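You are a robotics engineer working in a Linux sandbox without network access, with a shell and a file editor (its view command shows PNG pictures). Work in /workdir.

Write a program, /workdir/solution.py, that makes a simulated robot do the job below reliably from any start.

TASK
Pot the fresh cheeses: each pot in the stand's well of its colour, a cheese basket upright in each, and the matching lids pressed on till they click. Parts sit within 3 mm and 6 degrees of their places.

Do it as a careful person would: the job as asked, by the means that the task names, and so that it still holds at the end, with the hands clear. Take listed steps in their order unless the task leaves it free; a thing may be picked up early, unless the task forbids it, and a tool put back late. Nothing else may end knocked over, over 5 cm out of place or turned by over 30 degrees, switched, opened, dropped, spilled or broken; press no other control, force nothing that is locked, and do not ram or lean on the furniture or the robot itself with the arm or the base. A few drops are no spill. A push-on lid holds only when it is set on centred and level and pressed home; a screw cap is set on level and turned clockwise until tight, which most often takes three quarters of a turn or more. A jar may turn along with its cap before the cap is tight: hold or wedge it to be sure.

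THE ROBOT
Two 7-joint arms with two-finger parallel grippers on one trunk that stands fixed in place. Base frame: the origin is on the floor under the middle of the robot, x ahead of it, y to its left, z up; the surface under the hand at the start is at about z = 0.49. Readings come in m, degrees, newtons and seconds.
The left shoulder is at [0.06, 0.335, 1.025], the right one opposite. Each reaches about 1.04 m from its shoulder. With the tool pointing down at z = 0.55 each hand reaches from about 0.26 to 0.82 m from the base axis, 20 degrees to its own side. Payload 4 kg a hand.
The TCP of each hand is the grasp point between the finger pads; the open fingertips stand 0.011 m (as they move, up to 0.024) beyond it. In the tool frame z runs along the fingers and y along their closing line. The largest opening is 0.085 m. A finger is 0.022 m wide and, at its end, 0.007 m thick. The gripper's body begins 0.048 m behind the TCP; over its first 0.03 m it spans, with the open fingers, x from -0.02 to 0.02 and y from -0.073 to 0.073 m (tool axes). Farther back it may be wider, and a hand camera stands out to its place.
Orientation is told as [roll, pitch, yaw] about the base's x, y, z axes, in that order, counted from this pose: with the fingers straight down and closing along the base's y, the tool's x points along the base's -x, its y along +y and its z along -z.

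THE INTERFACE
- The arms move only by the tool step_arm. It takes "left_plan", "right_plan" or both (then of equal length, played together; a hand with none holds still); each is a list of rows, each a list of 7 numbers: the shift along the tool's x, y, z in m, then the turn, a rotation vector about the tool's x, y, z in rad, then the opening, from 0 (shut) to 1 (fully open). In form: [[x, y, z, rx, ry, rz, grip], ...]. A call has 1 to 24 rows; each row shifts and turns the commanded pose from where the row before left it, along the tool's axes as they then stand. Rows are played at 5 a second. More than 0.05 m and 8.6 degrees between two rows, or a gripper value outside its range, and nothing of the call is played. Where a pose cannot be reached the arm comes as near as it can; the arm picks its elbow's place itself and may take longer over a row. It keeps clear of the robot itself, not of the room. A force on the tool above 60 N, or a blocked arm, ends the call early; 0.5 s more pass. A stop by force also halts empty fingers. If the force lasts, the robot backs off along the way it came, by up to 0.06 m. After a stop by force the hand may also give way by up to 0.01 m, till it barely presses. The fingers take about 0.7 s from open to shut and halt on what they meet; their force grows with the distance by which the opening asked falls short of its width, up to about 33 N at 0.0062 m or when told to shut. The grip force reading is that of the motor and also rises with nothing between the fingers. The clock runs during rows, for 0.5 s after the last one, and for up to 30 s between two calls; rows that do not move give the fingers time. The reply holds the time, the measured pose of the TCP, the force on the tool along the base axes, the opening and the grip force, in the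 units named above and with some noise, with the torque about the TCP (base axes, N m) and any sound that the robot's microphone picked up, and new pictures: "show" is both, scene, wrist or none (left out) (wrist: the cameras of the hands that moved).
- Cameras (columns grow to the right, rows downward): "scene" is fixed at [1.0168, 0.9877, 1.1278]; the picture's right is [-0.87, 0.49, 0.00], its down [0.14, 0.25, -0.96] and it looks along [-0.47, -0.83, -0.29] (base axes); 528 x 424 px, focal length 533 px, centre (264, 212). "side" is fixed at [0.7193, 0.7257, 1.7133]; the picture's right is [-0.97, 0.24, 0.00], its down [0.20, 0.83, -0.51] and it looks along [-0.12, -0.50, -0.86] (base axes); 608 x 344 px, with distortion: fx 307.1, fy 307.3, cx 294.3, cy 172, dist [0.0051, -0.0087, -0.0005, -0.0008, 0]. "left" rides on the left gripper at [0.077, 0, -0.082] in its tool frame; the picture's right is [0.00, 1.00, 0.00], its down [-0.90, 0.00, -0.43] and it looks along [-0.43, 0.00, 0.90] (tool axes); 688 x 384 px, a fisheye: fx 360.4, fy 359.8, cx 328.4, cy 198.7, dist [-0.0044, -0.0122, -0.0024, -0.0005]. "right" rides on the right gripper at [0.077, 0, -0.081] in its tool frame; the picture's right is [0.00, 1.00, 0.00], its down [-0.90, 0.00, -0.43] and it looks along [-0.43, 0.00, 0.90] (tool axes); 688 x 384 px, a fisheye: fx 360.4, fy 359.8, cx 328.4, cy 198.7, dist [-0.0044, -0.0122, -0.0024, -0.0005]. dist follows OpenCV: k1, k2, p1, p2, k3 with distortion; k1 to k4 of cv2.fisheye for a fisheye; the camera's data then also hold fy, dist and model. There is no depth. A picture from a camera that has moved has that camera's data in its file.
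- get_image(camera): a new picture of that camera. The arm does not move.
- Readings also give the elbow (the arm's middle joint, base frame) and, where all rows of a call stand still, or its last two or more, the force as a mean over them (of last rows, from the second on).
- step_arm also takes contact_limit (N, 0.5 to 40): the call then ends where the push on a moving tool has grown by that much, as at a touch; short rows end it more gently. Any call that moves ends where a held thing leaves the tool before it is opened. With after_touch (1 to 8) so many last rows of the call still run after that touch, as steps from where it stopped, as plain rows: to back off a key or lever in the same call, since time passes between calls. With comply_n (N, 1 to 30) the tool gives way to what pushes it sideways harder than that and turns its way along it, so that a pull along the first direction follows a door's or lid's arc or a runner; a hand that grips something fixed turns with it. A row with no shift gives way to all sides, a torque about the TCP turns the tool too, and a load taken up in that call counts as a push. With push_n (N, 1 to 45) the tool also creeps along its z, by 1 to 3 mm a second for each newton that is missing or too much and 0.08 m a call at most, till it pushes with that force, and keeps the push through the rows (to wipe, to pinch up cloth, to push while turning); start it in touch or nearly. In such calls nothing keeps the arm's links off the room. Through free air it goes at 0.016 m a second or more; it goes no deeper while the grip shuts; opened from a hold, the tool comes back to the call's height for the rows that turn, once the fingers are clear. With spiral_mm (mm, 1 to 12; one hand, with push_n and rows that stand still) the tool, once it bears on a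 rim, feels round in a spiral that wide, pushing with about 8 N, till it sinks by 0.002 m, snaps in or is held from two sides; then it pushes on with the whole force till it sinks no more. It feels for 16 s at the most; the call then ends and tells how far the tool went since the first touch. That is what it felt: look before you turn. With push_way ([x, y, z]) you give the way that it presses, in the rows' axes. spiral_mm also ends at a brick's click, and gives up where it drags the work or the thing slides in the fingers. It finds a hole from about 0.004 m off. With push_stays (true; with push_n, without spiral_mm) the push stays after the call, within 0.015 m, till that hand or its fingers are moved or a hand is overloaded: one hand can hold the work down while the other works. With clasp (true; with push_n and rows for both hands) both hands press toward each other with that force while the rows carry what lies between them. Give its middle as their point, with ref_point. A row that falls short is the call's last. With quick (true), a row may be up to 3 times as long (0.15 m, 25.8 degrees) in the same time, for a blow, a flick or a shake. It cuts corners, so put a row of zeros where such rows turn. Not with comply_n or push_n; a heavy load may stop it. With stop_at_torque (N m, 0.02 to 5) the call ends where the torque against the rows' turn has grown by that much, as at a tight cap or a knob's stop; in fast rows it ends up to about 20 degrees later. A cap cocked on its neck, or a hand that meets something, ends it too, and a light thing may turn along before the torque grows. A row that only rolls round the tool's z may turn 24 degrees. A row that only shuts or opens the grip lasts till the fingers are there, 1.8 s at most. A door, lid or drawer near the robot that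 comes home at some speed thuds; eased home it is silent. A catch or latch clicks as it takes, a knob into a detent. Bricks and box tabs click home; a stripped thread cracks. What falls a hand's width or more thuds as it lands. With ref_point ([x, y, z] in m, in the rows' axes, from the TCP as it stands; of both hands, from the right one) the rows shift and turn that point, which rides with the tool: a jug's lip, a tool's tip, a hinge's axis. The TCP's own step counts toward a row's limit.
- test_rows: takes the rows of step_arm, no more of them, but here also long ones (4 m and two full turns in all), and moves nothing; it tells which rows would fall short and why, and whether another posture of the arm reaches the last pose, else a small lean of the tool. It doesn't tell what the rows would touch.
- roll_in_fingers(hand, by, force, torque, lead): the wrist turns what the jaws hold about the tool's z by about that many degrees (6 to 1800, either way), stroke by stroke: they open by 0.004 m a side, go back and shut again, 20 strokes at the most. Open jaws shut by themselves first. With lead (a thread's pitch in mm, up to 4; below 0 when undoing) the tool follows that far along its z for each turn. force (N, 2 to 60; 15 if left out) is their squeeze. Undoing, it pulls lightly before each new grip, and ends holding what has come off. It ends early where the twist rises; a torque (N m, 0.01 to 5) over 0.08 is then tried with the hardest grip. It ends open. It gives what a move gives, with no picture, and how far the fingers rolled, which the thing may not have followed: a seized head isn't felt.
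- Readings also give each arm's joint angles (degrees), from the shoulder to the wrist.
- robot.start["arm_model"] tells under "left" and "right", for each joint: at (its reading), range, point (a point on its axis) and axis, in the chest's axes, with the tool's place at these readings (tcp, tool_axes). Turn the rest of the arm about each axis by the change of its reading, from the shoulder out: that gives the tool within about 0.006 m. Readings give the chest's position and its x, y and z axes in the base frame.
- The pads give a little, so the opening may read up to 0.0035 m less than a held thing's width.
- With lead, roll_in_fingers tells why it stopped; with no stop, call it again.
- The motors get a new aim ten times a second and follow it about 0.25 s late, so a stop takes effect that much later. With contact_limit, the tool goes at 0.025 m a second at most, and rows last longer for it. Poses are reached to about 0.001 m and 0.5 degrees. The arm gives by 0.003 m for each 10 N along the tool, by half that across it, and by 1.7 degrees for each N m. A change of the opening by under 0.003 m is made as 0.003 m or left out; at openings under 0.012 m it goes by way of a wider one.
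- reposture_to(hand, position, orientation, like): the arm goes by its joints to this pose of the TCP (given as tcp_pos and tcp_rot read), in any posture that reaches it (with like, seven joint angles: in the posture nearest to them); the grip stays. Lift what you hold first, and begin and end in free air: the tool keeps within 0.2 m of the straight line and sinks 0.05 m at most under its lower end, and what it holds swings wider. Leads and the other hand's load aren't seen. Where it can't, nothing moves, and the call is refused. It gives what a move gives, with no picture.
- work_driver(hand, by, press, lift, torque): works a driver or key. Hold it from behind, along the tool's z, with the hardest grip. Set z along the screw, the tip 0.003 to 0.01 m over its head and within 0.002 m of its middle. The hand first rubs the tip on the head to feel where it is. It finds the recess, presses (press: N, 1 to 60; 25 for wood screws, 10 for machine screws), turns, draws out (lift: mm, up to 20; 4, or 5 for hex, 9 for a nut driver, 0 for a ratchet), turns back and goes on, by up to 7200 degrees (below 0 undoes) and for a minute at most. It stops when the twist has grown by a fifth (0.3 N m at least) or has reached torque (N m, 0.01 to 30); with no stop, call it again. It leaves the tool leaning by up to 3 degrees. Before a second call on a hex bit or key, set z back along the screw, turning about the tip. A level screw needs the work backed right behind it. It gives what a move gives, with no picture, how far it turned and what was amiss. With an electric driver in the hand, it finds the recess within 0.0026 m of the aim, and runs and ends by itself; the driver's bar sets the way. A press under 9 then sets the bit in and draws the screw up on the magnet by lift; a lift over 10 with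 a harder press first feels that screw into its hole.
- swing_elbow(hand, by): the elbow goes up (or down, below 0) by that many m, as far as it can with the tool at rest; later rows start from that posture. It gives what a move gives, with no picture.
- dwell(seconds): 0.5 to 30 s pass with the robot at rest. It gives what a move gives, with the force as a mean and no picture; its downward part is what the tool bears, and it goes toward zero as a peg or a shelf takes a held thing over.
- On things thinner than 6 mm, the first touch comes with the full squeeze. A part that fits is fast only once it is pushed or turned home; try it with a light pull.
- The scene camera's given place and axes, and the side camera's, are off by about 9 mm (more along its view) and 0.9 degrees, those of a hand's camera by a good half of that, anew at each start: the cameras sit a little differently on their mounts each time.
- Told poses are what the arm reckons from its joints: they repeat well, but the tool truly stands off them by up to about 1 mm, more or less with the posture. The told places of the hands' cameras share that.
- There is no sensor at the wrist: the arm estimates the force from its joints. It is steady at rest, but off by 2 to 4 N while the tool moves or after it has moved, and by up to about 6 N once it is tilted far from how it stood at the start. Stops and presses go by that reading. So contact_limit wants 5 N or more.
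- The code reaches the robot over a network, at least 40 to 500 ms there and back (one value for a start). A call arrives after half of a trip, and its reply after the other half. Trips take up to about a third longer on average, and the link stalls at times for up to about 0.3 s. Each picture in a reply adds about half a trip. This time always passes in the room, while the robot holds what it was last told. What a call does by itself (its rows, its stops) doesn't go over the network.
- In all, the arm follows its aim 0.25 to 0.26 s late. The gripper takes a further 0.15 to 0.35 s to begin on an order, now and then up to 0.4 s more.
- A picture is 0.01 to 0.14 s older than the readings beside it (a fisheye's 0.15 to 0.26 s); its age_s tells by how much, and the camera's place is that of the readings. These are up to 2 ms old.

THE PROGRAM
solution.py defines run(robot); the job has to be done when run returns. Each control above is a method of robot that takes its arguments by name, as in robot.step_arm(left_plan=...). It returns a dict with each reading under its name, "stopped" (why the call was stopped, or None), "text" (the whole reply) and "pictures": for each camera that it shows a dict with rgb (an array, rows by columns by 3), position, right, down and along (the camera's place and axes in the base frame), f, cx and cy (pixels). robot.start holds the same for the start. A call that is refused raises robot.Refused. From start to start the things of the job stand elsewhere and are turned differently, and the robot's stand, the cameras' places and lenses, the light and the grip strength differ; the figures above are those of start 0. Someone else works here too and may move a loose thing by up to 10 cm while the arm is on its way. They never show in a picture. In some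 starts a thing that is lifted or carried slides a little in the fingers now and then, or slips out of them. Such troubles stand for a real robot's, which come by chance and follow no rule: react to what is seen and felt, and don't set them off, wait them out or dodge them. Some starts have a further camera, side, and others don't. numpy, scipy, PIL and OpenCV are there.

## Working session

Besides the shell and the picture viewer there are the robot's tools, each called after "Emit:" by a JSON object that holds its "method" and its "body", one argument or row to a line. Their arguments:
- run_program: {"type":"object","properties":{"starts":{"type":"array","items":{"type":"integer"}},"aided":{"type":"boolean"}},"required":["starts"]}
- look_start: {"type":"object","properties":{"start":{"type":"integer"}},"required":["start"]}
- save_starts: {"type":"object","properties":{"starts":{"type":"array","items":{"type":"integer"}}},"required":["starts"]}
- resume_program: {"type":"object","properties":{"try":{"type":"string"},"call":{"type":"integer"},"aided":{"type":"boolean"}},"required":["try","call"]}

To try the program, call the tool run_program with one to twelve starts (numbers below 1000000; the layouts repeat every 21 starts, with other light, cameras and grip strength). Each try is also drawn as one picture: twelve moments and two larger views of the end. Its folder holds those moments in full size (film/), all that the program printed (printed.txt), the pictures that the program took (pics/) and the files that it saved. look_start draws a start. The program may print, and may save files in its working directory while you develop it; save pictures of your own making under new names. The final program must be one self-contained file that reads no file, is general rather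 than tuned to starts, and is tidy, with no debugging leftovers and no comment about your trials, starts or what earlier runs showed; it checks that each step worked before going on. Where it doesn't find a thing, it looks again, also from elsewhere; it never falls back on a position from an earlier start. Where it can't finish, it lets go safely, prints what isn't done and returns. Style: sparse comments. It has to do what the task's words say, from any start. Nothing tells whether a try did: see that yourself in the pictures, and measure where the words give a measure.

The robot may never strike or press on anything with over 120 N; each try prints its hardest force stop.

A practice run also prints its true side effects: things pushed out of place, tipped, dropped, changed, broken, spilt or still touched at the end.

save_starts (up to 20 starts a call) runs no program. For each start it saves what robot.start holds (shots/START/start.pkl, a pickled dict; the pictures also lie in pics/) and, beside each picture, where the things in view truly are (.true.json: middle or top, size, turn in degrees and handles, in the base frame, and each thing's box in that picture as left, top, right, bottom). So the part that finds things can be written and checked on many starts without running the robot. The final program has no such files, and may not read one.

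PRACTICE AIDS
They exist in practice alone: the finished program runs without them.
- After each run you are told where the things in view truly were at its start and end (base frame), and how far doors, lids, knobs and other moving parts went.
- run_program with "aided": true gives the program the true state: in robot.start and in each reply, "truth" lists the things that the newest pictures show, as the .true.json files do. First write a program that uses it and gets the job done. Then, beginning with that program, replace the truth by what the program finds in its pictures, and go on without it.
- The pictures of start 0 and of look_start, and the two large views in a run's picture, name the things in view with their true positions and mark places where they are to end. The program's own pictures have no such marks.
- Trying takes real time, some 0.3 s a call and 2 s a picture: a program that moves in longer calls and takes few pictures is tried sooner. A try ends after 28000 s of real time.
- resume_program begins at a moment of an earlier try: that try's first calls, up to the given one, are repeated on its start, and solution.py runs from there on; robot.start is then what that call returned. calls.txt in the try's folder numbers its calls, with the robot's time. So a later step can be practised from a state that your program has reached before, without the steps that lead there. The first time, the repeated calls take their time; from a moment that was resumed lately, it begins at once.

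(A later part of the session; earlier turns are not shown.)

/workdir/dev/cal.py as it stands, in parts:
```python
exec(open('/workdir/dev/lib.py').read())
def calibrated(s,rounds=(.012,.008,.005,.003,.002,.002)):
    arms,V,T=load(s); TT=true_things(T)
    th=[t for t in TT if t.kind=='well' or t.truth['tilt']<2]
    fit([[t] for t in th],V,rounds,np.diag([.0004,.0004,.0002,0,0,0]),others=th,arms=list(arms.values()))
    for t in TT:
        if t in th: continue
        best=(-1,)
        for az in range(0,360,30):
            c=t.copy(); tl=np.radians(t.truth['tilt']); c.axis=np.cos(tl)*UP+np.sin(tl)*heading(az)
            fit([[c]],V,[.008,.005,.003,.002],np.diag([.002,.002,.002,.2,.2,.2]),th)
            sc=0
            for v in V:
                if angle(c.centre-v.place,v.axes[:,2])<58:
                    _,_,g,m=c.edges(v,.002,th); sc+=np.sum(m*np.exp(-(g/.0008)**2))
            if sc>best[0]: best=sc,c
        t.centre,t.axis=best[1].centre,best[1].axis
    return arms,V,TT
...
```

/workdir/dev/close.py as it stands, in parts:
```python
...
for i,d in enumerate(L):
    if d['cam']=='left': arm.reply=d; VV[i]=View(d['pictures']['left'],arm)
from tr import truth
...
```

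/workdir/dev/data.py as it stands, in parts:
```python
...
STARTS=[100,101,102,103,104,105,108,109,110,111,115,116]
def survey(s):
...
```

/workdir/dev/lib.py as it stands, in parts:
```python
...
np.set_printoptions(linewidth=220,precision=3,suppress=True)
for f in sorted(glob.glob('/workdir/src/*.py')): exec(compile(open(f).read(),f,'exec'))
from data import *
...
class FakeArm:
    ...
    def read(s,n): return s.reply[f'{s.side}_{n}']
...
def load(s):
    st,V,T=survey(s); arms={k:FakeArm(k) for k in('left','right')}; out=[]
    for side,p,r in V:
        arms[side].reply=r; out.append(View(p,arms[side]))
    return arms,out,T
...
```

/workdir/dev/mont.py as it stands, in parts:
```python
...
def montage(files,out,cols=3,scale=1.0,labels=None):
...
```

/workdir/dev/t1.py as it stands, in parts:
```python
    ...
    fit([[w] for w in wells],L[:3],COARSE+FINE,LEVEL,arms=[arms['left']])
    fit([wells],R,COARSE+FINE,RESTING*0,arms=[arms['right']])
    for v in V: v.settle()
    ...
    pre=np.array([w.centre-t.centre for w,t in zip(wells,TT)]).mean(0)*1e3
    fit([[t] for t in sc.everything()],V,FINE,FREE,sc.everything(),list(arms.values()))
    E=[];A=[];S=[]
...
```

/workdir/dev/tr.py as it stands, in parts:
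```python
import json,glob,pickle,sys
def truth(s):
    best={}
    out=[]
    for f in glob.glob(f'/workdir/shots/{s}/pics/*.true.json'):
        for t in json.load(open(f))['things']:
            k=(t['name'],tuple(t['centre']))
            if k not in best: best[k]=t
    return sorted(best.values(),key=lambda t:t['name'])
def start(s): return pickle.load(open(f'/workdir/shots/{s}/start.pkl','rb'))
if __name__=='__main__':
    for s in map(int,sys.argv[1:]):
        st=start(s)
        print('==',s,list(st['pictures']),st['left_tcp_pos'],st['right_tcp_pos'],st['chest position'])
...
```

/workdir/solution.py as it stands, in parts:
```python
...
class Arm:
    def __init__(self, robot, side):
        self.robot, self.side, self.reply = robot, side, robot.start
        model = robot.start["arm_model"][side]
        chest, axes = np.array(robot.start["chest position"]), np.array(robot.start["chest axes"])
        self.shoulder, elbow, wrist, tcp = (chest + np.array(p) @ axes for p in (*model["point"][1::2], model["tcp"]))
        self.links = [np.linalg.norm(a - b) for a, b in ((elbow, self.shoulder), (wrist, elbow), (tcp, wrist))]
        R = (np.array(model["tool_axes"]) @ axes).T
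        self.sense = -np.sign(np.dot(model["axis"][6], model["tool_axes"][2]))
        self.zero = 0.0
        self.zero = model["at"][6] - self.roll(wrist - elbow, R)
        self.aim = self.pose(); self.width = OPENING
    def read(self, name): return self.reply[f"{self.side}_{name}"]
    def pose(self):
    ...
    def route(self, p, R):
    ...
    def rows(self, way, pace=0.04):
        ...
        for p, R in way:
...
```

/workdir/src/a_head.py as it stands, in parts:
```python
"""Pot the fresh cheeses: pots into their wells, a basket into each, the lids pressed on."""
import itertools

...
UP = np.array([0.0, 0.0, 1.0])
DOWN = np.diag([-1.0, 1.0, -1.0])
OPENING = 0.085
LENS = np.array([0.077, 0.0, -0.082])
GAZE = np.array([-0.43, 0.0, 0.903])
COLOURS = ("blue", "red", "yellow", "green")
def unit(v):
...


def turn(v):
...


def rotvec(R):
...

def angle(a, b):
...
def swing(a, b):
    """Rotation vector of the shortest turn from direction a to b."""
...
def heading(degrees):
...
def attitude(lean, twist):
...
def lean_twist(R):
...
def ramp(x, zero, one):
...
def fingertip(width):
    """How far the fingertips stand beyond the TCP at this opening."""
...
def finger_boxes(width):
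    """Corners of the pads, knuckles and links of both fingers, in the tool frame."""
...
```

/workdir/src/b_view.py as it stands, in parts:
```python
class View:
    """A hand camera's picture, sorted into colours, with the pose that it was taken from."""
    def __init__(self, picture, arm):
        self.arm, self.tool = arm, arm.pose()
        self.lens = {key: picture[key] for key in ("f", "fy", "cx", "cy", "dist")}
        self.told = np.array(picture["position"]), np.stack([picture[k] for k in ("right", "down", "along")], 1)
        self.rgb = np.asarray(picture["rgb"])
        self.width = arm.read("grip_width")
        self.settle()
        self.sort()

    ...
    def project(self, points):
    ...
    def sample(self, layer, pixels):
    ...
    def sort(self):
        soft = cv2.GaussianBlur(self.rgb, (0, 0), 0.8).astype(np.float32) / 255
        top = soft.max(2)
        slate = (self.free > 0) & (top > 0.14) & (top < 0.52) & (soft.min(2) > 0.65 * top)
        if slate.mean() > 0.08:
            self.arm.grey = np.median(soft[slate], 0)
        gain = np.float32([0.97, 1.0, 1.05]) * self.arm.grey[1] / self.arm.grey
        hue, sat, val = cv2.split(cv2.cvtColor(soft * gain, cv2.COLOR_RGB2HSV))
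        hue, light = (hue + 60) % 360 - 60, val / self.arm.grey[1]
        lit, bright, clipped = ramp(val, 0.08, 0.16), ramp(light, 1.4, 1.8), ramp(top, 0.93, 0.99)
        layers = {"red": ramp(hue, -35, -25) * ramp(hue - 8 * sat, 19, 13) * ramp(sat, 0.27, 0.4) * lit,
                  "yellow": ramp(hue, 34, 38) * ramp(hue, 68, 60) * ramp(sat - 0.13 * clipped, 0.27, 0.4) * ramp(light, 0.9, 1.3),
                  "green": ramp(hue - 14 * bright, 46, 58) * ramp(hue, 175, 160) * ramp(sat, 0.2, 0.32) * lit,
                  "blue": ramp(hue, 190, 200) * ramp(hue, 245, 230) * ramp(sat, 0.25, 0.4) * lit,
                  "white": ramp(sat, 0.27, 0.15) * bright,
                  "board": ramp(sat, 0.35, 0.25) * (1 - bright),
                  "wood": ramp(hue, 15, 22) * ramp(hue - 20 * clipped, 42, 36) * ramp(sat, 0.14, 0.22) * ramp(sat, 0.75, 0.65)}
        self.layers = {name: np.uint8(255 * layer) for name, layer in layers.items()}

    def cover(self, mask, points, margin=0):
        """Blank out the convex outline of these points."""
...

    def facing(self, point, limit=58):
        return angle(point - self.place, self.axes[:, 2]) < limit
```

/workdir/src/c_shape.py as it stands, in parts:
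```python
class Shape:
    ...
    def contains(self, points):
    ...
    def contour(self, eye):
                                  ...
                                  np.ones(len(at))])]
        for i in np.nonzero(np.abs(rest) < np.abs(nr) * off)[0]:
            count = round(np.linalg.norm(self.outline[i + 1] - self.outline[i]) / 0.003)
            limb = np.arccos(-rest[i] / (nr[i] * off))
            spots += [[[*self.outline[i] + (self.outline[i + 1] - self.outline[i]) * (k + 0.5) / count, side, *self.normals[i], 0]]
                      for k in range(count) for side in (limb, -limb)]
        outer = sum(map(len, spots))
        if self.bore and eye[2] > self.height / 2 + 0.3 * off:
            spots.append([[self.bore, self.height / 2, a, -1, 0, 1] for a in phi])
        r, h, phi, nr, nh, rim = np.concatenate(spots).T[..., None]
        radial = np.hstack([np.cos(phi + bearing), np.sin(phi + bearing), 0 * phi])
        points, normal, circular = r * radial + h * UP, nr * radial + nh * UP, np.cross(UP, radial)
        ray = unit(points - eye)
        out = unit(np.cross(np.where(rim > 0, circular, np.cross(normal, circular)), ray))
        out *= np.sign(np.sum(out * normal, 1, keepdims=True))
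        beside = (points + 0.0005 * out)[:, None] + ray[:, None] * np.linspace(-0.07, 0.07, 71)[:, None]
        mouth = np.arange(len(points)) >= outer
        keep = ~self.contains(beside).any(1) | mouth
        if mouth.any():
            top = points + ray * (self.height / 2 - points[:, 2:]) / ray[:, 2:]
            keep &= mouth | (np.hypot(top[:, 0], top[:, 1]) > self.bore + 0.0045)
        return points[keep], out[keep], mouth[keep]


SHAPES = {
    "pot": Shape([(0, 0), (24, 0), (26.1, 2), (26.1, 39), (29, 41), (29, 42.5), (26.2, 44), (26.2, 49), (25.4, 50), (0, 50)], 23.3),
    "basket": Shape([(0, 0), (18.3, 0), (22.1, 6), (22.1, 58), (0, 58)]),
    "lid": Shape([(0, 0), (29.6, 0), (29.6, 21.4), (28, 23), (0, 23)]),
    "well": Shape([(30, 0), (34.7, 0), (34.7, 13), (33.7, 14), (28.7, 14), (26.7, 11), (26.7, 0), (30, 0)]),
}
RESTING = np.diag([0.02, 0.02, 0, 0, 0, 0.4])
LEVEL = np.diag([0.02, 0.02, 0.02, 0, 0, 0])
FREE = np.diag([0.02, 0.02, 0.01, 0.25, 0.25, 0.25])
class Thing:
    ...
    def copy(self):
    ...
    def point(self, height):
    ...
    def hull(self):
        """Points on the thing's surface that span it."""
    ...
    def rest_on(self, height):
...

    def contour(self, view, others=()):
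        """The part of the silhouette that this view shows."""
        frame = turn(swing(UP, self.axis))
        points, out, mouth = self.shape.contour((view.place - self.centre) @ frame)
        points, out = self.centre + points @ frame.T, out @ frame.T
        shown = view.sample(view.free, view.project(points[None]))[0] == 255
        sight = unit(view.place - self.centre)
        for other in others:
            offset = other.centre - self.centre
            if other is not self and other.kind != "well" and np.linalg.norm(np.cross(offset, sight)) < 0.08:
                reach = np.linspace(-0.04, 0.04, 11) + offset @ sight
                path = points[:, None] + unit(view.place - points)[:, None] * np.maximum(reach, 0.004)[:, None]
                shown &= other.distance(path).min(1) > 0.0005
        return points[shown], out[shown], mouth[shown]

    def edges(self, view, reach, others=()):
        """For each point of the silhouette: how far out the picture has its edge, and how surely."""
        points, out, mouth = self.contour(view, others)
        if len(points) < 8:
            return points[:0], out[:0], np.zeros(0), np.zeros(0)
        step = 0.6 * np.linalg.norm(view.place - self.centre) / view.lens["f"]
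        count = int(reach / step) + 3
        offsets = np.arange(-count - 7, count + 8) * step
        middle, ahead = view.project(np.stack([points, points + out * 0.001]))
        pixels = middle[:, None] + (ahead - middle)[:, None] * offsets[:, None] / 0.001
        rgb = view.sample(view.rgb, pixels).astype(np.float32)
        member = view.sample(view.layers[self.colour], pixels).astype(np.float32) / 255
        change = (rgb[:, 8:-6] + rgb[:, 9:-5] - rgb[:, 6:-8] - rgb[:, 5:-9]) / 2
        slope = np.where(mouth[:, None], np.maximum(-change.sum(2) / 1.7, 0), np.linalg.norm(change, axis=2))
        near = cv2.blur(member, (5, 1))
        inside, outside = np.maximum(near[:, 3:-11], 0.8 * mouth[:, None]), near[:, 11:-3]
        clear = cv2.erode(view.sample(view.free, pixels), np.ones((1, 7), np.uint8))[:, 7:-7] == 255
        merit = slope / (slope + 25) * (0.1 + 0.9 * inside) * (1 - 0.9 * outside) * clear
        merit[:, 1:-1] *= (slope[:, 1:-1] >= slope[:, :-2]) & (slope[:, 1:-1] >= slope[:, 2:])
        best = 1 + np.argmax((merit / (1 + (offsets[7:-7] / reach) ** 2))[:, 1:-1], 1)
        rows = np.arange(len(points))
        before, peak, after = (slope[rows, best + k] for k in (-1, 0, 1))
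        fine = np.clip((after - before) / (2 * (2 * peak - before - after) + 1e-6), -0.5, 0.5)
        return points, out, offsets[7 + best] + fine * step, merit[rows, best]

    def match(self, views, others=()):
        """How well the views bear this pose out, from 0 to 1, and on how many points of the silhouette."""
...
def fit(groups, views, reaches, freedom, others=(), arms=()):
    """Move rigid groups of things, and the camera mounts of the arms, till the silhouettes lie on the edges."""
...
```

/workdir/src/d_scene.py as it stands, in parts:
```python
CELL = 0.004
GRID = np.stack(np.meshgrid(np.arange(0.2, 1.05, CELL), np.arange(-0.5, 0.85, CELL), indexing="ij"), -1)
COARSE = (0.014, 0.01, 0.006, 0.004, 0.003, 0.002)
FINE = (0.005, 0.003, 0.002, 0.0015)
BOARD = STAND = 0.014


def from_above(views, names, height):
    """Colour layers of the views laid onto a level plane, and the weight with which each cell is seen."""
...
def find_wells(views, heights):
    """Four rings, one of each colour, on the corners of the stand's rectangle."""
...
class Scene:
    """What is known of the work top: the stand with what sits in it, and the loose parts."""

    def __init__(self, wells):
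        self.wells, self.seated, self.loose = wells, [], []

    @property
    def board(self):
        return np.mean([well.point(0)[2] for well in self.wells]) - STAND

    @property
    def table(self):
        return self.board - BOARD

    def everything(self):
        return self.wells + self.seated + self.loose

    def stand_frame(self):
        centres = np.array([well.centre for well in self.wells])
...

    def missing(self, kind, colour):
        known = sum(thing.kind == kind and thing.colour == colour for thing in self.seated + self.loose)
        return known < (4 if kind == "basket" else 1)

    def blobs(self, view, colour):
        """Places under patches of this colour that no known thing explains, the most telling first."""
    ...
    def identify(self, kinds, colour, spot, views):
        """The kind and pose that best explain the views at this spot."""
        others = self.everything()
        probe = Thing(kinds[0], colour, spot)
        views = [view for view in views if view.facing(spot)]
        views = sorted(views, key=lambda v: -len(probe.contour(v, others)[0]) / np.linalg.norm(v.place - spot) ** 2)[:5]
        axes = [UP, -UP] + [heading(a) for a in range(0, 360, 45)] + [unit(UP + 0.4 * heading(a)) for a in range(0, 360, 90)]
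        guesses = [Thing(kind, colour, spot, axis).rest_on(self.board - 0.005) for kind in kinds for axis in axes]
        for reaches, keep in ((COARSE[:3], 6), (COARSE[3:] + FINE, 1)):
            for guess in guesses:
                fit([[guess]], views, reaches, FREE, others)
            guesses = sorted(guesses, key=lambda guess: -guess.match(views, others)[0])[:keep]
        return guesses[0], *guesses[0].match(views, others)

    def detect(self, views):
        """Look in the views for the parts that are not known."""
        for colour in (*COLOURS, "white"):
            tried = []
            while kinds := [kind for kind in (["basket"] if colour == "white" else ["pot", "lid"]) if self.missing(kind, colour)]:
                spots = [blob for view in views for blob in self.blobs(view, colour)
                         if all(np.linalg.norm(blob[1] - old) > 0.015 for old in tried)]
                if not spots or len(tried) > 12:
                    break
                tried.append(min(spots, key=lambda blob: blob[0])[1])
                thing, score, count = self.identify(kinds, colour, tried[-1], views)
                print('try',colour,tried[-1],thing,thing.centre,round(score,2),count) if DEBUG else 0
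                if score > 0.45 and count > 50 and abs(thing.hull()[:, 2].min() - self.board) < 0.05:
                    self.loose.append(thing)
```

```bash
cd /workdir; python3 - <<'E'
s=open('/workdir/src/c_shape.py').read()
s=s.replace('(25.4, 50), (0, 50)], 23.3)','(25.2, 50), (0, 50)], 22.2)').replace('[[self.bore, self.height / 2, a, -1, 0, 1]','[[self.bore, self.height / 2 - 0.0014, a, -1, 0, 1]').replace('self.bore + 0.0045','self.bore + 0.0055')
s=s.replace('LEVEL = np.diag([0.02, 0.02, 0.02, 0, 0, 0])','LEVEL = np.diag([0.02, 0.02, 0.02, 0, 0, 0.4])')
s=s.replace('(29.6, 21.4), (28, 23)','(29.6, 21), (27.8, 23)')
open('/workdir/src/c_shape.py','w').write(s)
s=open('/workdir/src/b_view.py').read()
s=s.replace('''ramp(hue, 175, 160) * ramp(sat, 0.2, 0.32) * lit''','''ramp(hue, 175, 160) * ramp(sat + 0.08 * ramp(hue, 70, 95), 0.2, 0.3) * lit''')
open('/workdir/src/b_view.py','w').write(s)
s=open('/workdir/src/d_scene.py').read()
s=s.replace('''    def missing(self''','''    def square_up(self):
        """Put the wells exactly on the corners of the stand's rectangle."""
        middle, frame = self.stand_frame()
        corners = np.array([(well.centre - middle) @ frame for well in self.wells])
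        for well, corner in zip(self.wells, corners):
            well.centre = middle + frame @ (np.sign(corner) * [0.046, 0.048, STAND + well.shape.height / 2])

    def unsupported(self, thing):
        """How far the thing is from resting on the table, the board or the stand."""
        return np.abs(thing.hull()[:, 2].min() - [self.table, self.board, self.board + STAND]).min()

    def missing(self''')
s=s.replace('''key=lambda guess: -guess.match(views, others)[0])[:keep]''','''key=lambda guess: doubt(guess) - guess.match(views, others)[0])[:keep]''')
s=s.replace('''        for reaches, keep in''','''
        def doubt(guess):
            return 0.15 * ramp(self.unsupported(guess), 0.002, 0.005) + 0.1 * (guess.axis[2] < -0.5)

        for reaches, keep in''')
open('/workdir/src/d_scene.py','w').write(s)
s=open('/workdir/dev/t1.py').read()
s=s.replace('''    fit([wells],R,''','''    sc=Scene(wells); sc.square_up(); fit([wells],L[:3],FINE,LEVEL,arms=[arms['left']])
    fit([wells],R,''').replace("fit([[t] for t in sc.everything()],V,FINE,FREE,","fit([sc.wells]+[[t] for t in sc.loose],V,FINE,LEVEL,")
open('/workdir/dev/t1.py','w').write(s)
E
python3 dev/t1.py
```

```text
100 12 t 0.7 12.7 init [-5. -3. -8.] wells [-0.  -0.3 -0.3] [-0.4 -0.3  0.3] mean [-0.4 -0.4  0.6] max [0.7 0.7 1.3] tilt 5.5 ['blue lid'] score 0.59 0.77
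101 12 t 0.9 12.9 init [-1.  4. -8.] wells [ 1.1  0.6 -1.3] [ 1.   0.5 -1.4] mean [ 1.3  0.6 -1.6] max [1.1 0.9 1.1] tilt 3.7 [] score 0.74 0.83
102 12 t 0.4 11.7 init [-6.  5. -8.] wells [ 0.2 -0.4  0.2] [ 0.3 -0.5 -0.6] mean [ 0.5 -0.5 -0.4] max [0.7 0.4 0.8] tilt 2.1 [] score 0.7 0.84
103 12 t 0.4 16.2 init [3. 0. 2.] wells [ 0.1 -1.5 -2.1] [-0.1 -0.6 -0. ] mean [-0.  -0.7  0.4] max [0.3 1.5 1.3] tilt 4.1 [] score 0.61 0.79
104 12 t 0.6 12.4 init [0. 0. 2.] wells [-0.7 -0.6  1.3] [-0.4 -0.6  0.2] mean [-0.3 -0.4  0.3] max [0.4 0.6 1.3] tilt 4.1 [] score 0.6 0.78
105 12 t 0.5 11.6 init [ 4.  0. -8.] wells [-0.1 -1.  -0.1] [ 0.1 -0.9 -0.1] mean [ 0.3 -0.7  0. ] max [0.6 0.6 1.1] tilt 1.9 [] score 0.66 0.82
108 12 t 0.4 9.2 init [-4.  4. -8.] wells [-0.1  0.3  0.9] [ 0.   0.1 -0.5] mean [ 0.1  0.1 -0.4] max [0.6 1.  1.2] tilt 1.7 [] score 0.7 0.87
109 12 t 0.4 9.5 init [ 7.  4. 12.] wells [ 0.5 -0.1  1. ] [ 0.6 -0.3  0.4] mean [ 0.5 -0.6  0.2] max [0.6 0.7 1.2] tilt 1.0 [] score 0.55 0.76
110 12 t 0.4 9.9 init [ 0. -2.  2.] wells [-0.7 -0.2  0.9] [-0.4 -0.3  0.1] mean [-0.2 -0.2  0.2] max [0.6 0.6 0.9] tilt 2.8 [] score 0.6 0.83
111 12 t 0.4 12.0 init [ -4.  -2. -18.] wells [ 0.5 -0.4 -2.7] [ 0.6 -0.5 -1.7] mean [ 0.9 -0.8 -1.2] max [0.3 0.4 1.1] tilt 3.2 [] score 0.58 0.81
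115 12 t 0.4 9.7 init [-8.  2. -8.] wells [-1.   0.4  0.2] [-0.7  0.3  0.8] mean [-0.4  0.4  1.1] max [0.8 1.2 1. ] tilt 2.7 [] score 0.62 0.74
116 12 t 0.4 10.7 init [-1. -2.  2.] wells [-0.   0.2  2.2] [-0.2  0.2  0.7] mean [-0.2 -0.1  0.6] max [1.2 0.7 2.3] tilt 3.4 [] score 0.45 0.77
```

```bash
cd /workdir; python3 - <<'E'
import sys; sys.path.insert(0,'dev')
from tr import *
import numpy as np
np.set_printoptions(linewidth=200,precision=0,suppress=True)
for s in list(range(0,40,4))+[20,19,18,39]:
    st=start(s); print(s,np.array(st['left_joint angles']),np.array(st['right_joint angles']),st['left_tcp_pos'],st['right_tcp_pos'])
print(st['arm_model']['left']['range'])
import pickle
L=pickle.load(open('runs/004_start0/log.pkl','rb'))
for i in (23,26,33,40,41,42,43,44,45): print(i,L[i]['tag'],L[i]['stopped'],L[i]['left_tcp_pos'],L[i]['left_ft_force'],[x for x in L[i]['text'].split('\n') if not x.startswith(('left','right','chest','time_s'))][:3])
E
```

```text
0 [  5.  18. -31.  78.   9.  87. 145.] [-18.  20. -56.  88.  16.  81. 141.] [0.4375, 0.1416, 1.1045] [0.4228, -0.1806, 1.0652]
4 [ -1.  17. -35.  86.  10.  80. 146.] [-21.  29. -55.  83.  24.  81. 145.] [0.4306, 0.16, 1.0687] [0.4947, -0.2252, 1.0375]
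8 [ -2.  27. -33.  78.  15.  78. 149.] [-44.  30. -74.  93.  29.  79. 146.] [0.5123, 0.1823, 1.0289] [0.453, -0.3004, 1.0277]
12 [-18.  23. -62.  88.  21.  81. 136.] [-15.  16. -49.  85.  12.  85. 146.] [0.4284, 0.167, 1.0572] [0.4199, -0.1875, 1.0963]
16 [-18.  23. -62.  87.  20.  82. 136.] [-36.  34. -80.  80.  33.  92. 140.] [0.4283, 0.1672, 1.0658] [0.476, -0.2641, 1.0844]
20 [135. -41.  89.  93.  41.  89. 132.] [ 13.  19. -24.  69.   8.  93. 144.] [0.468, 0.2768, 1.034] [0.4444, -0.1165, 1.1311]
24 [  2.  19. -37.  77.  11.  88. 143.] [-39.  18. -76.  86.  18.  90. 144.] [0.4387, 0.1368, 1.104] [0.4003, -0.2259, 1.1171]
28 [ -5.  16. -38.  85.  10.  82. 146.] [-43.  32. -80.  88.  32.  87. 142.] [0.4291, 0.1658, 1.0752] [0.4584, -0.2915, 1.0592]
32 [  9.  16. -24.  75.   6.  90. 148.] [-35.  33. -72.  89.  31.  81. 141.] [0.4352, 0.1476, 1.1233] [0.4754, -0.2637, 1.0276]
36 [ -6.  15. -38.  83.   9.  85. 148.] [ -4.  14. -36.  77.   8.  91. 150.] [0.4253, 0.1748, 1.0987] [0.4239, -0.1786, 1.1328]
20 [135. -41.  89.  93.  41.  89. 132.] [ 13.  19. -24.  69.   8.  93. 144.] [0.468, 0.2768, 1.034] [0.4444, -0.1165, 1.1311]
19 [-10.  10. -34.  88.   6.  84. 156.] [  1.  16. -32.  79.   9.  88. 147.] [0.4077, 0.2127, 1.098] [0.4329, -0.1564, 1.1075]
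18 [  0.  11. -26.  80.   5.  90. 154.] [-45.  18. -82.  86.  18.  91. 144.] [0.4172, 0.1922, 1.1294] [0.3927, -0.2381, 1.127]
39 [ -3.  31. -41.  75.  20.  81. 144.] [-33.  33. -72.  86.  32.  84. 140.] [0.5197, 0.1591, 1.0279] [0.4791, -0.2553, 1.0413]
[[-175.0, 175.0], [-126.0, 126.0], [-175.0, 175.0], [2.0, 145.0], [-175.0, 175.0], [-117.0, 117.0], [-175.0, 175.0]]
23 gripped None [0.4576, 0.2455, 0.834] [-1.4, -2.1, 1.0] ['taken']
26 down None [0.5656, 0.2274, 0.8476] [-2.2, -2.8, -0.4] ['taken']
33 down None [0.5637, 0.2284, 0.87] [-0.7, -2.5, 2.3] ['taken']
40 down None [0.5643, 0.2281, 0.8684] [-2.7, -1.6, 0.2] ['taken']
41 push None [0.5654, 0.2275, 0.868] [-5.3, -1.3, 14.9] ['taken']
42 push None [0.5656, 0.2273, 0.8636] [-7.5, -2.1, 22.8] ['taken']
43 push None [0.5674, 0.228, 0.836] [-4.0, -1.1, 26.5] ['taken']
44 push None [0.5677, 0.2277, 0.8336] [-10.4, 1.4, 47.0] ['taken']
45 done None [0.5662, 0.2285, 0.9036] [-1.7, -0.3, -1.0] ['taken']
```

```bash
cd /workdir; cat > src/e_arm.py <<'E'


class Trouble(Exception):
    """A step did not go as planned; the job looks again and goes on."""


def hand_points(*widths):
    """Points all over the fingers, the palm, the camera and the wrist, in the tool frame."""
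    boxes = [box for width in widths for box in finger_boxes(width)]
    boxes += [np.array(box) for box in ([(-0.038, -0.045, -0.15), (0.038, 0.045, -0.063)],
                                        [(0.04, -0.025, -0.115), (0.098, 0.025, -0.07)],
                                        [(-0.048, -0.048, -0.22), (0.085, 0.048, -0.15)])]
    return np.array([p for box in boxes for p in itertools.product(*np.linspace(box.min(0), box.max(0), 3).T)])


class Arm:
    def __init__(self, robot, side):
        self.robot, self.side, self.reply = robot, side, robot.start
        model = robot.start["arm_model"][side]
        chest, axes = np.array(robot.start["chest position"]), np.array(robot.start["chest axes"])
        self.shoulder, elbow, wrist, tcp = (chest + np.array(p) @ axes for p in (*model["point"][1::2], model["tcp"]))
        self.links = [np.linalg.norm(a - b) for a, b in ((elbow, self.shoulder), (wrist, elbow), (tcp, wrist))]
        self.sense, self.zero = -np.sign(np.dot(model["axis"][6], model["tool_axes"][2])), 0.0
        self.zero = model["at"][6] - self.roll(wrist - elbow, (np.array(model["tool_axes"]) @ axes).T)
        self.outward = 1 if side == "left" else -1
        self.aim, self.width, self.held, self.heard = self.pose(), OPENING, None, ""
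        self.floor = self.aim[0][2] - 0.06
        self.mount, self.grey = np.zeros(6), np.float32([0.31, 0.32, 0.335])

    def read(self, name):
        return self.reply[f"{self.side}_{name}"]

    def pose(self):
        R = Rotation.from_euler("xyz", self.read("tcp_rot"), degrees=True).as_matrix() @ DOWN
        return np.array(self.read("tcp_pos")), R

    def roll(self, forearm, R):
        hinge = np.cross(forearm, R[..., 2])
        turned = np.degrees(np.arctan2(np.sum(hinge * R[..., 1], -1), np.sum(hinge * R[..., 0], -1)))
        return (self.zero + self.sense * turned + 180) % 360 - 180

    def posture(self, p, R):
        """Distance from shoulder to wrist, and the wrist's pitch and roll, with the elbow up."""
        upper, fore, hand = self.links
        span = p - hand * R[..., 2] - self.shoulder
        stretch, line = np.linalg.norm(span, axis=-1, keepdims=True), unit(span)
        along = (upper ** 2 - fore ** 2 + stretch ** 2) / (2 * stretch)
        elbow = along * line + np.sqrt(np.maximum(upper ** 2 - along ** 2, 0)) * unit(UP - line * line[..., 2:])
        return stretch[..., 0], angle(span - elbow, R[..., 2]), self.roll(span - elbow, R)

    def strain(self, p, R):
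        """Zero for an easy pose, growing toward the arm's limits, infinite beyond them."""
        stretch, pitch, roll = self.posture(p, R)
        over = np.stack([(stretch - sum(self.links[:2]) + 0.045) / 0.033, (0.44 - stretch) / 0.08,
                         (pitch - 95) / 15, (35 - pitch) / 18, (np.abs(roll) - 90) / 55])
        return np.where(over.max(0) > 1, np.inf, (np.maximum(over, 0) ** 2).sum(0))

    def lifted(self, p, R, held=None):
        """The position, raised till the hand and its load clear everything on the work top."""
        points = np.vstack([HAND, *([held.hull()] if held else [])])
        lowest = (R[..., 2, :] @ points.T).min(-1)
        return p + np.maximum(self.floor - lowest - p[..., 2], 0)[..., None] * UP

    def play(self, rows, **options):
        for first in range(0, len(rows), 24):
            plan = [[*map(float, row), self.width / OPENING] for row in rows[first:first + 24]]
            self.reply = self.robot.step_arm(**{f"{self.side}_plan": plan}, **options)
            self.heard += "".join(line for line in self.reply["text"].splitlines() if line.startswith("heard"))
            if self.reply["stopped"]:
                self.aim = self.pose()
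                return False
        return True

    def follow(self, way, pace=0.04, **options):
        """Move through the poses in straight lines; tells whether nothing stopped the arm."""
        rows, (p0, R0) = [], self.aim
        for p, R in way:
            v = rotvec(R0.T @ R)
            count = int(np.ceil(max(np.linalg.norm(p - p0) / pace, np.linalg.norm(v) / 0.145)))
            rows += [[*(p - p0) @ R0 @ turn(v * i / count) / count, *v / count] for i in range(count)]
            p0, R0 = p, R
        self.aim = way[-1]
        return self.play(rows + [np.zeros(6)], **options)

    def off_by(self, p, R):
        at, turned = self.pose()
        return np.linalg.norm(at - p) + 0.1 * np.linalg.norm(rotvec(turned.T @ R))

    def move(self, way):
        """Follow the way through free air and make sure of its end."""
        for _ in range(3):
            if not self.follow(way):
                raise Trouble(f"the {self.side} arm was stopped: {self.reply['stopped']}")
            if self.off_by(*way[-1]) < 0.004:
                return
            self.aim, way = self.pose(), way[-1:]
        raise Trouble(f"the {self.side} arm fell short")

    def travel(self, p, R):
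        """Go to the pose above everything, rolling the wrist the way that keeps it within its range."""
        p0, R0 = self.aim
        (lean0, twist0), (lean, twist) = lean_twist(R0), lean_twist(R)
        routes = []
        for end in twist + 2 * np.pi * np.arange(-1, 2):
            count = 2 + int(max(abs(end - twist0), np.linalg.norm(lean - lean0)) / 0.55)
            way = [(p0 + (p - p0) * s, attitude(lean0 + (lean - lean0) * s, twist0 + (end - twist0) * s))
                   for s in np.linspace(0, 1, count)]
            roll = np.unwrap([self.posture(*pose)[2] for pose in way], period=360)
            routes.append((abs(roll[-1] - roll[0] + self.read("joint angles")[6]), way))
        way = min(routes, key=lambda route: route[0])[1]
        self.move([(self.lifted(*pose, self.held), pose[1]) for pose in way] + [(p, R)])

    def feel(self, p, R, limit=9):
        """Move straight to the pose, or till something is touched; tells whether it got there."""
        return self.follow([(p, R)], pace=0.01, contact_limit=limit)

    def grip(self, width):
        self.width = min(width, OPENING)
        self.play([np.zeros(6)])

    def look(self):
        return View(self.robot.get_image(camera=self.side)["pictures"][self.side], self)

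    def observe(self, target, distance, facing=180, slant=0):
        """Look at the target from about this distance, side and slant, or as near to that as is easy."""
        out, options = unit((target - self.shoulder) * [1, 1, 0]), []
        for extra, twist in itertools.product(range(0, 50, 10), range(facing - 90, facing + 91, 15)):
            gaze = unit(np.tan(np.radians(extra)) * out + np.tan(np.radians(slant)) * heading(twist) - UP)
            R = attitude(swing(-UP, gaze), np.radians(twist)) @ turn(swing(GAZE, UP))
            p = self.lifted(target - distance * gaze - R @ LENS, R, self.held)
            options.append((self.strain(p, R) + extra / 15 + abs(twist - facing) / 45, p, R))
        cost, p, R = min(options, key=lambda option: option[0])
        if cost == np.inf:
            return []
        self.travel(p, R)
        return [self.look()]

    def park(self):
        """Draw back beside the shoulder, where the other arm has room, and unwind if need be."""
        p = self.shoulder + [0.33, 0.09 * self.outward, 0.07]
        R = attitude(np.zeros(3), np.radians(90 * self.outward))
        if self.off_by(p, R) > 0.01:
            self.travel(p, R)
        if abs(self.read("joint angles")[0]) > 90 or abs(self.read("joint angles")[2]) > 90:
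            like = [0, 15, 0, 90, 0, 75, float(self.posture(p, R)[2])]
            with contextlib.suppress(self.robot.Refused):
                self.reply = self.robot.reposture_to(hand=self.side, position=list(self.read("tcp_pos")),
                                                     orientation=list(self.read("tcp_rot")), like=like)
                self.aim = self.pose()


HAND = hand_points(OPENING, 0.0)
E
python3 - <<'E'
s=open('/workdir/src/a_head.py').read()
s=s.replace('import itertools','import contextlib\nimport itertools')
open('/workdir/src/a_head.py','w').write(s)

s=open('/workdir/src/c_shape.py').read()
a=s.index('    def contour(self, view, others=()):'); b=s.index('    def edges(')
s=s[:a]+'''    def moved(self, p, R):
        """The thing, given in the frame (p, R), in the frame around it."""
        return Thing(self.kind, self.colour, p + R @ self.centre, R @ self.axis)

    def seen_from(self, p, R):
        return self.moved(-p @ R, R.T)

    def contour(self, view, others=()):
        """The part of the silhouette that is neither hidden in this view nor before its own colour."""
        frame = turn(swing(UP, self.axis))
        points, out, mouth = self.shape.contour((view.place - self.centre) @ frame)
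        points, out = self.centre + points @ frame.T, out @ frame.T
        shown = view.sample(view.free, view.project(points[None]))[0] == 255
        sight = unit(view.place - self.centre)
        for other in others:
            offset = other.centre - self.centre
            if np.linalg.norm(offset) > 1e-6 and np.linalg.norm(np.cross(offset, sight)) < 0.075:
                reach = np.linspace(-0.04, 0.04, 21) + offset @ sight
                path = (points + 0.001 * out)[:, None] + unit(view.place - points)[:, None] * reach[:, None]
                hit = other.shape.contains((path - other.centre) @ turn(swing(UP, other.axis)))
                shown &= ~(hit & ((reach > -0.003) | (other.colour == self.colour) & ~mouth[:, None])).any(1)
        return points[shown], out[shown], mouth[shown]

'''+s[b:]
s=s.replace("if np.linalg.norm(offset) > 1e-6 and","if other is not self and")
open('/workdir/src/c_shape.py','w').write(s)

s=open('/workdir/src/d_scene.py').read()
s=s.replace("                print('try',colour,tried[-1],thing,thing.centre,round(score,2),count) if DEBUG else 0\n","                note('try', colour, tried[-1], thing, thing.centre, thing.axis, score, count)\n")
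s=s.replace('''                    self.loose.append(thing)
''','''                    self.settle(thing, views)
                    self.loose.append(thing)

    def settle(self, thing, views):
        """Stand a thing that is nearly upright exactly so on what bears it."""
        foot = thing.centre[2] - thing.shape.height / 2
        level = min(self.levels, key=lambda height: abs(height - foot))
        if abs(thing.axis[2]) > np.cos(np.radians(8)) and abs(level - foot) < 0.004:
            thing.axis = UP * np.sign(thing.axis[2])
            fit([[thing.rest_on(level)]], views, FINE, RESTING, self.everything())

    def confirm(self, thing, view):
        """Whether the thing is still about where it was; if so, its pose is refreshed."""
        guess, others = thing.copy(), [other for other in self.everything() if other is not thing]
        fit([[guess]], [view], COARSE[1:3] + FINE, RESTING, others)
        score, count = guess.match([view], others)
        note('confirm', thing, guess.centre - thing.centre, score, count)
        if score < 0.45 or count < 25 or np.linalg.norm(guess.centre - thing.centre) > 0.008:
            return False
        thing.centre, thing.axis = guess.centre, guess.axis
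        return True

    def follow_stand(self, views, others=()):
        """Whether the stand is about where it was; if so, its pose is refreshed."""
        parts = [part.copy() for part in self.wells + self.seated]
        others = [*parts, *self.loose, *others]
        fit([parts], views, FINE, RESTING, others)
        scores, counts = np.array([well.match(views, others) for well in parts[:4]]).T
        note('stand', parts[0].centre - self.wells[0].centre, scores, counts)
        if counts.sum() < 50 or scores @ counts < 0.5 * counts.sum():
            return False
        for part, fitted in zip(self.wells + self.seated, parts):
            part.centre = fitted.centre
        return True

    def regain_stand(self, views):
        """Find the stand after it has been moved, and take along what sits in it."""
        rings = find_wells(views, [self.wells[0].point(0.01)[2]])
        if rings is None:
            return False
        old, new = (np.array([well.centre for well in wells]) for wells in (self.wells, rings))
        a, b = ((centres - centres.mean(0)) @ [1, 1j, 0] for centres in (old, new))
        R, shift = turn(np.angle(np.vdot(a, b)) * UP), (new - old).mean(0) * [1, 1, 0]
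        parts = self.wells + self.seated
        for part in parts:
            part.centre = old.mean(0) + shift + R @ (part.centre - old.mean(0))
        fit([parts], views, COARSE, RESTING, self.everything())
        return self.follow_stand(views)

    def stack(self, well):
        """What sits in this well, from the bottom up."""
        return [part for part in self.seated if np.linalg.norm((part.centre - well.centre)[:2]) < 0.01]

    def goals(self, kind, colour=None):
        """The places that are ready to take a thing of this kind and colour."""
        return [Thing(kind, "white" if kind == "basket" else well.colour, well.point(SEAT[kind] + SHAPES[kind].height / 2))
                for well in self.wells if len(self.stack(well)) == KINDS.index(kind) and colour in (None, "white", well.colour)]

    def update(self, views):
        """Forget what the views no longer show in its place, and find it anew."""
        if not self.follow_stand(views):
            self.regain_stand(views)
        for thing in self.loose + [stack[-1] for stack in map(self.stack, self.wells) if stack]:
            score, count = thing.match([view for view in views if view.facing(thing.centre, 45)], self.everything())
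            note('update', thing, score, count)
            if count > 40 and score < (0.45 if thing in self.loose else 0.25):
                (self.loose if thing in self.loose else self.seated).remove(thing)
        self.detect(views)
        for thing in list(self.loose):
            for goal in self.goals(thing.kind, thing.colour):
                if np.linalg.norm(goal.centre - thing.centre) < 0.004 and angle(thing.axis, UP) < 7:
                    self.loose.remove(thing)
                    self.seated.append(goal)

    def surprises(self, view, place):
        """Whether the view shows something unknown close to this place."""
        return any(np.linalg.norm((spot - place)[:2]) < 0.11 for colour in (*COLOURS, "white") for _, spot in self.blobs(view, colour))

    def chart(self, views):
        """Map the board's outline, the clutter beside it and the level places where things can be set down."""
        (dark,), seen = from_above(views, ["board"], self.board)
        _, labels, stats, _ = cv2.connectedComponentsWithStats(np.uint8(dark > 0.5))
        cells = np.argwhere(labels == 1 + np.argmax(stats[1:, cv2.CC_STAT_AREA]))
        board = np.zeros(seen.shape, np.uint8)
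        cv2.fillConvexPoly(board, np.int32(np.round(cv2.boxPoints(cv2.minAreaRect(np.int32(cells[:, ::-1]))))), 1)
        bare, seen = np.zeros(seen.shape), np.zeros(seen.shape, bool)
        points = np.dstack([GRID, np.full(seen.shape, self.table + 0.02)])
        for view in views:
            mask, pixels = view.free.copy(), view.project(points)
            for thing in self.loose:
                if view.facing(thing.centre, 70):
                    view.cover(mask, thing.hull(), 4)
            shown = (view.sample(mask, pixels) == 255) & (unit(view.place - points)[..., 2] > 0.7)
            bare = np.maximum(bare, shown * sum(view.sample(view.layers[name], pixels) / 255 for name in ("wood", "board")))
            seen |= shown
        clutter = cv2.morphologyEx(np.uint8(seen & (bare < 0.3) & (board == 0)), cv2.MORPH_OPEN, np.ones((5, 5)))
        self.ground = cv2.dilate(np.float32(BOARD * board + 0.035 * clutter), np.ones((3, 3)))
        beside = (bare > 0.5) & (board == 0) & (cv2.distanceTransform(1 - board, cv2.DIST_L2, 3) * CELL < 0.2)
        self.room = sum(cv2.distanceTransform(np.uint8(level), cv2.DIST_L2, 3) for level in (board, beside)) * CELL

    def clearance(self, points, skip=()):
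        """The gaps from these points down to the work top and across to the nearest thing."""
        cells = np.clip(np.round((points[:, :2] - GRID[0, 0]) / CELL).astype(int), 0, np.array(GRID.shape[:2]) - 1)
        middle, frame = self.stand_frame()
        over_stand = np.abs((points - middle) @ frame[:, :2]).max(1) < 0.098
        ground = self.table + np.maximum(self.ground[tuple(cells.T)], (BOARD + STAND) * over_stand)
        low = points[points[:, 2] < self.board + 0.1]
        gaps = [thing.distance(low).min(initial=1) for thing in self.everything() if thing not in skip]
        return (points[:, 2] - ground).min(), min(gaps)

    def spots(self, skip):
        """Free level places with their cost, as points on the surface."""
        points = np.dstack([GRID, self.table + self.ground])[::5, ::5][self.room[::5, ::5] > 0.055]
        middle, frame = self.stand_frame()
        gap = np.min([np.abs((points - middle) @ frame[:, :2]).max(1) - 0.095]
                     + [thing.distance(points) for thing in self.loose if thing is not skip], axis=0)
        cost = ramp(gap, 0.11, 0.06) + 0.3 * (points[:, 2] < self.board - 0.005)
        return points[gap > 0.06], cost[gap > 0.06]
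''')
s=s.replace('''        self.wells, self.seated, self.loose = wells, [], []
''','''        self.wells, self.seated, self.loose = wells, [], []
        self.ground = self.room = None
''').replace('''    def everything(self):''','''    @property
    def levels(self):
        return np.array([self.table, self.board, self.board + STAND])

    def everything(self):''').replace("[self.table, self.board, self.board + STAND]).min()","self.levels).min()")
s=s.replace('''BOARD = STAND = 0.014
''','''BOARD = STAND = 0.014
KINDS = ("pot", "basket", "lid")
SEAT = {"pot": 0.0, "basket": 0.004, "lid": 0.043}
''')
open('/workdir/src/d_scene.py','w').write(s)
E
cat > src/f_plan.py <<'E'


WIDTH = {"pot": 0.058, "basket": 0.044, "lid": 0.059}
ENTRY = {"pot": 0.014, "basket": 0.046, "lid": 0.019}
TWISTS = turn(np.radians(np.arange(0, 360, 15))[:, None] * UP)
SKEWS = (0, 10, 20, 30, 45, 60, 75, 90, 105, 120, 135, 150)
STANDOFF = 0.1


def in_hand(thing, skew):
    """The thing in the tool frame, gripped across its axis with the tool skewed from it by that many degrees."""
    height, bite = {"pot": (0.0415, 0.011), "lid": (0.013, 0.005),
                    "basket": (0.05, 0.003) if abs(skew) <= 20 else (0.036, 0.009)}[thing.kind]
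    axis = turn([0, np.radians(skew), 0]) @ -UP
    pinch = (fingertip(WIDTH[thing.kind]) - bite) * UP
    return Thing(thing.kind, thing.colour, pinch - axis * (height - thing.shape.height / 2), axis)


def aligned(held, axis):
    """The tool's attitudes, all round this axis, that bring the held thing into line with it."""
    return turn(swing(UP, axis)) @ TWISTS @ turn(swing(held.axis, UP))


class Planner:
    """Chooses hands, grips and places. A thing that cannot go straight home is set down in between."""

    def __init__(self, scene, arms):
        self.scene, self.arms, self.failed = scene, arms, []

    def hover(self, arm, p, R, held):
        """Where the camera sees the place past the held thing."""
        return arm.lifted(p + 0.07 * UP - 0.035 * unit(R[..., 0] * [1, 1, 0]), R, held)

    def standoff(self, arm, p, R):
        return arm.lifted(p - STANDOFF * R[..., 2], R)

    def cheapest(self, arm, costs, places, attitudes, kind, skip):
        """Of these poses, the best one in which the hand has room: its cost and its index."""
        hand = HAND_AROUND[kind]
        best = np.inf, None
        for i in np.argsort(costs)[:150]:
            if costs[i] >= best[0]:
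                break
            p, R = places[i], attitudes[i]
            below, beside = self.scene.clearance(np.vstack([p + (hand - back * UP) @ R.T for back in (0, 0.03)]), skip)
            if below > 0.002 and beside > 0.002:
                failures = sum(side == arm.side and np.linalg.norm(p - q) < 0.03 and np.trace(R.T @ Q) > 2.7 for side, q, Q in self.failed)
                best = min(best, (costs[i] + 1.5 * ramp(beside, 0.016, 0.002) ** 2 + ramp(below, 0.005, 0.002) + 2 * failures, i))
        return best

    def grasp(self, arm, thing, held):
        """The best pose from which the arm takes the thing so that it is held like this."""
        R = aligned(held, thing.axis)
        p = thing.centre - R @ held.centre
        cost = arm.strain(p, R) + arm.strain(self.standoff(arm, p, R), R) + arm.strain(arm.lifted(p, R, held), R)
        cost = cost + (np.maximum(angle(R @ GAZE, -UP) - 30, 0) / 40) ** 2 + 0.3 * np.maximum((R @ GAZE)[:, 0], 0)
        cost, i = self.cheapest(arm, np.where(R[:, 2, 2] < -0.5, cost, np.inf), p, R, thing.kind, [thing])
        return (cost, p[i], R[i]) if cost < np.inf else (np.inf, None, None)

    def release(self, arm, held, goals, costs, attitudes, skip):
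        """The best of these goals for the held thing: cost, the tool's pose and the thing's."""
        R = np.tile(attitudes, (len(goals), 1, 1))
        centres = np.repeat(goals, len(attitudes), 0)
        p = centres - R @ held.centre
        costs = np.ravel(costs) + arm.strain(p, R) + arm.strain(self.hover(arm, p, R, held), R)
        cost, i = self.cheapest(arm, np.where(R[:, 2, 2] < -0.45, costs, np.inf), p, R, held.kind, skip)
        return (cost, p[i], R[i], held.moved(p[i], R[i])) if cost < np.inf else NOWHERE

    def home(self, arm, held):
        skew, options = angle(held.axis, -UP), [NOWHERE]
        for goal in self.scene.goals(held.kind, held.colour) if skew < (23 if held.kind == "basket" else 33) else ():
            R = aligned(held, UP)
            cost = (skew / 22) ** 2 + 0.3 * np.maximum((R @ GAZE)[:, 0], 0)
            options.append(self.release(arm, held, [goal.centre], cost, R, self.scene.stack(goal)))
        return min(options, key=lambda option: option[0])

    def relays(self, thing):
        """A few free spots within easy reach of both arms, with their costs."""
        points, costs = self.scene.spots(thing)
        R = np.broadcast_to(attitude(np.zeros(3), np.pi), (len(points), 3, 3))
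        costs = costs + sum(arm.strain(points + height * UP, R) for arm in self.arms for height in (0.03, 0.15))
        chosen = []
        for i in np.argsort(costs):
            if len(chosen) < 8 and costs[i] < np.inf and all(np.linalg.norm(points[i] - points[j]) > 0.07 for j in chosen):
                chosen.append(i)
        return points[chosen], costs[chosen]

    def aside(self, arm, held, relays, thing):
        """The best place in between: upright if the grip allows, else lying so that it can be stood up next."""
        (points, costs), skew = relays, angle(held.axis, -UP)
        if not len(points):
            return NOWHERE
        if skew < 62:
            costs = np.repeat(costs + 2.5 + (skew / 60) ** 2, len(TWISTS))
            return self.release(arm, held, points + held.shape.height / 2 * UP, costs, aligned(held, UP), [thing])
        slope = np.radians(4 if held.kind == "pot" else 0)
        axis = np.array([np.cos(slope), 0, np.sin(slope)])
        R = TWISTS @ min(aligned(held, axis), key=lambda attitude: attitude[2, 2])
        goals = points + Thing(held.kind, held.colour, np.zeros(3), axis).rest_on(0).centre
        onward = TWISTS @ attitude([0, 0.7, 0], 0)
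        next_strain = np.min([other.strain(goals[:, None] + height * UP, onward[None]) + other.strain(goals[:, None], onward[None])
                              for other in self.arms for height in (0.1,)], axis=0)
        return self.release(arm, held, goals, costs[:, None] + 7 + ((skew - 90) / 45) ** 2 + next_strain, R, [thing])

    def place(self, arm, held, relays, thing=None):
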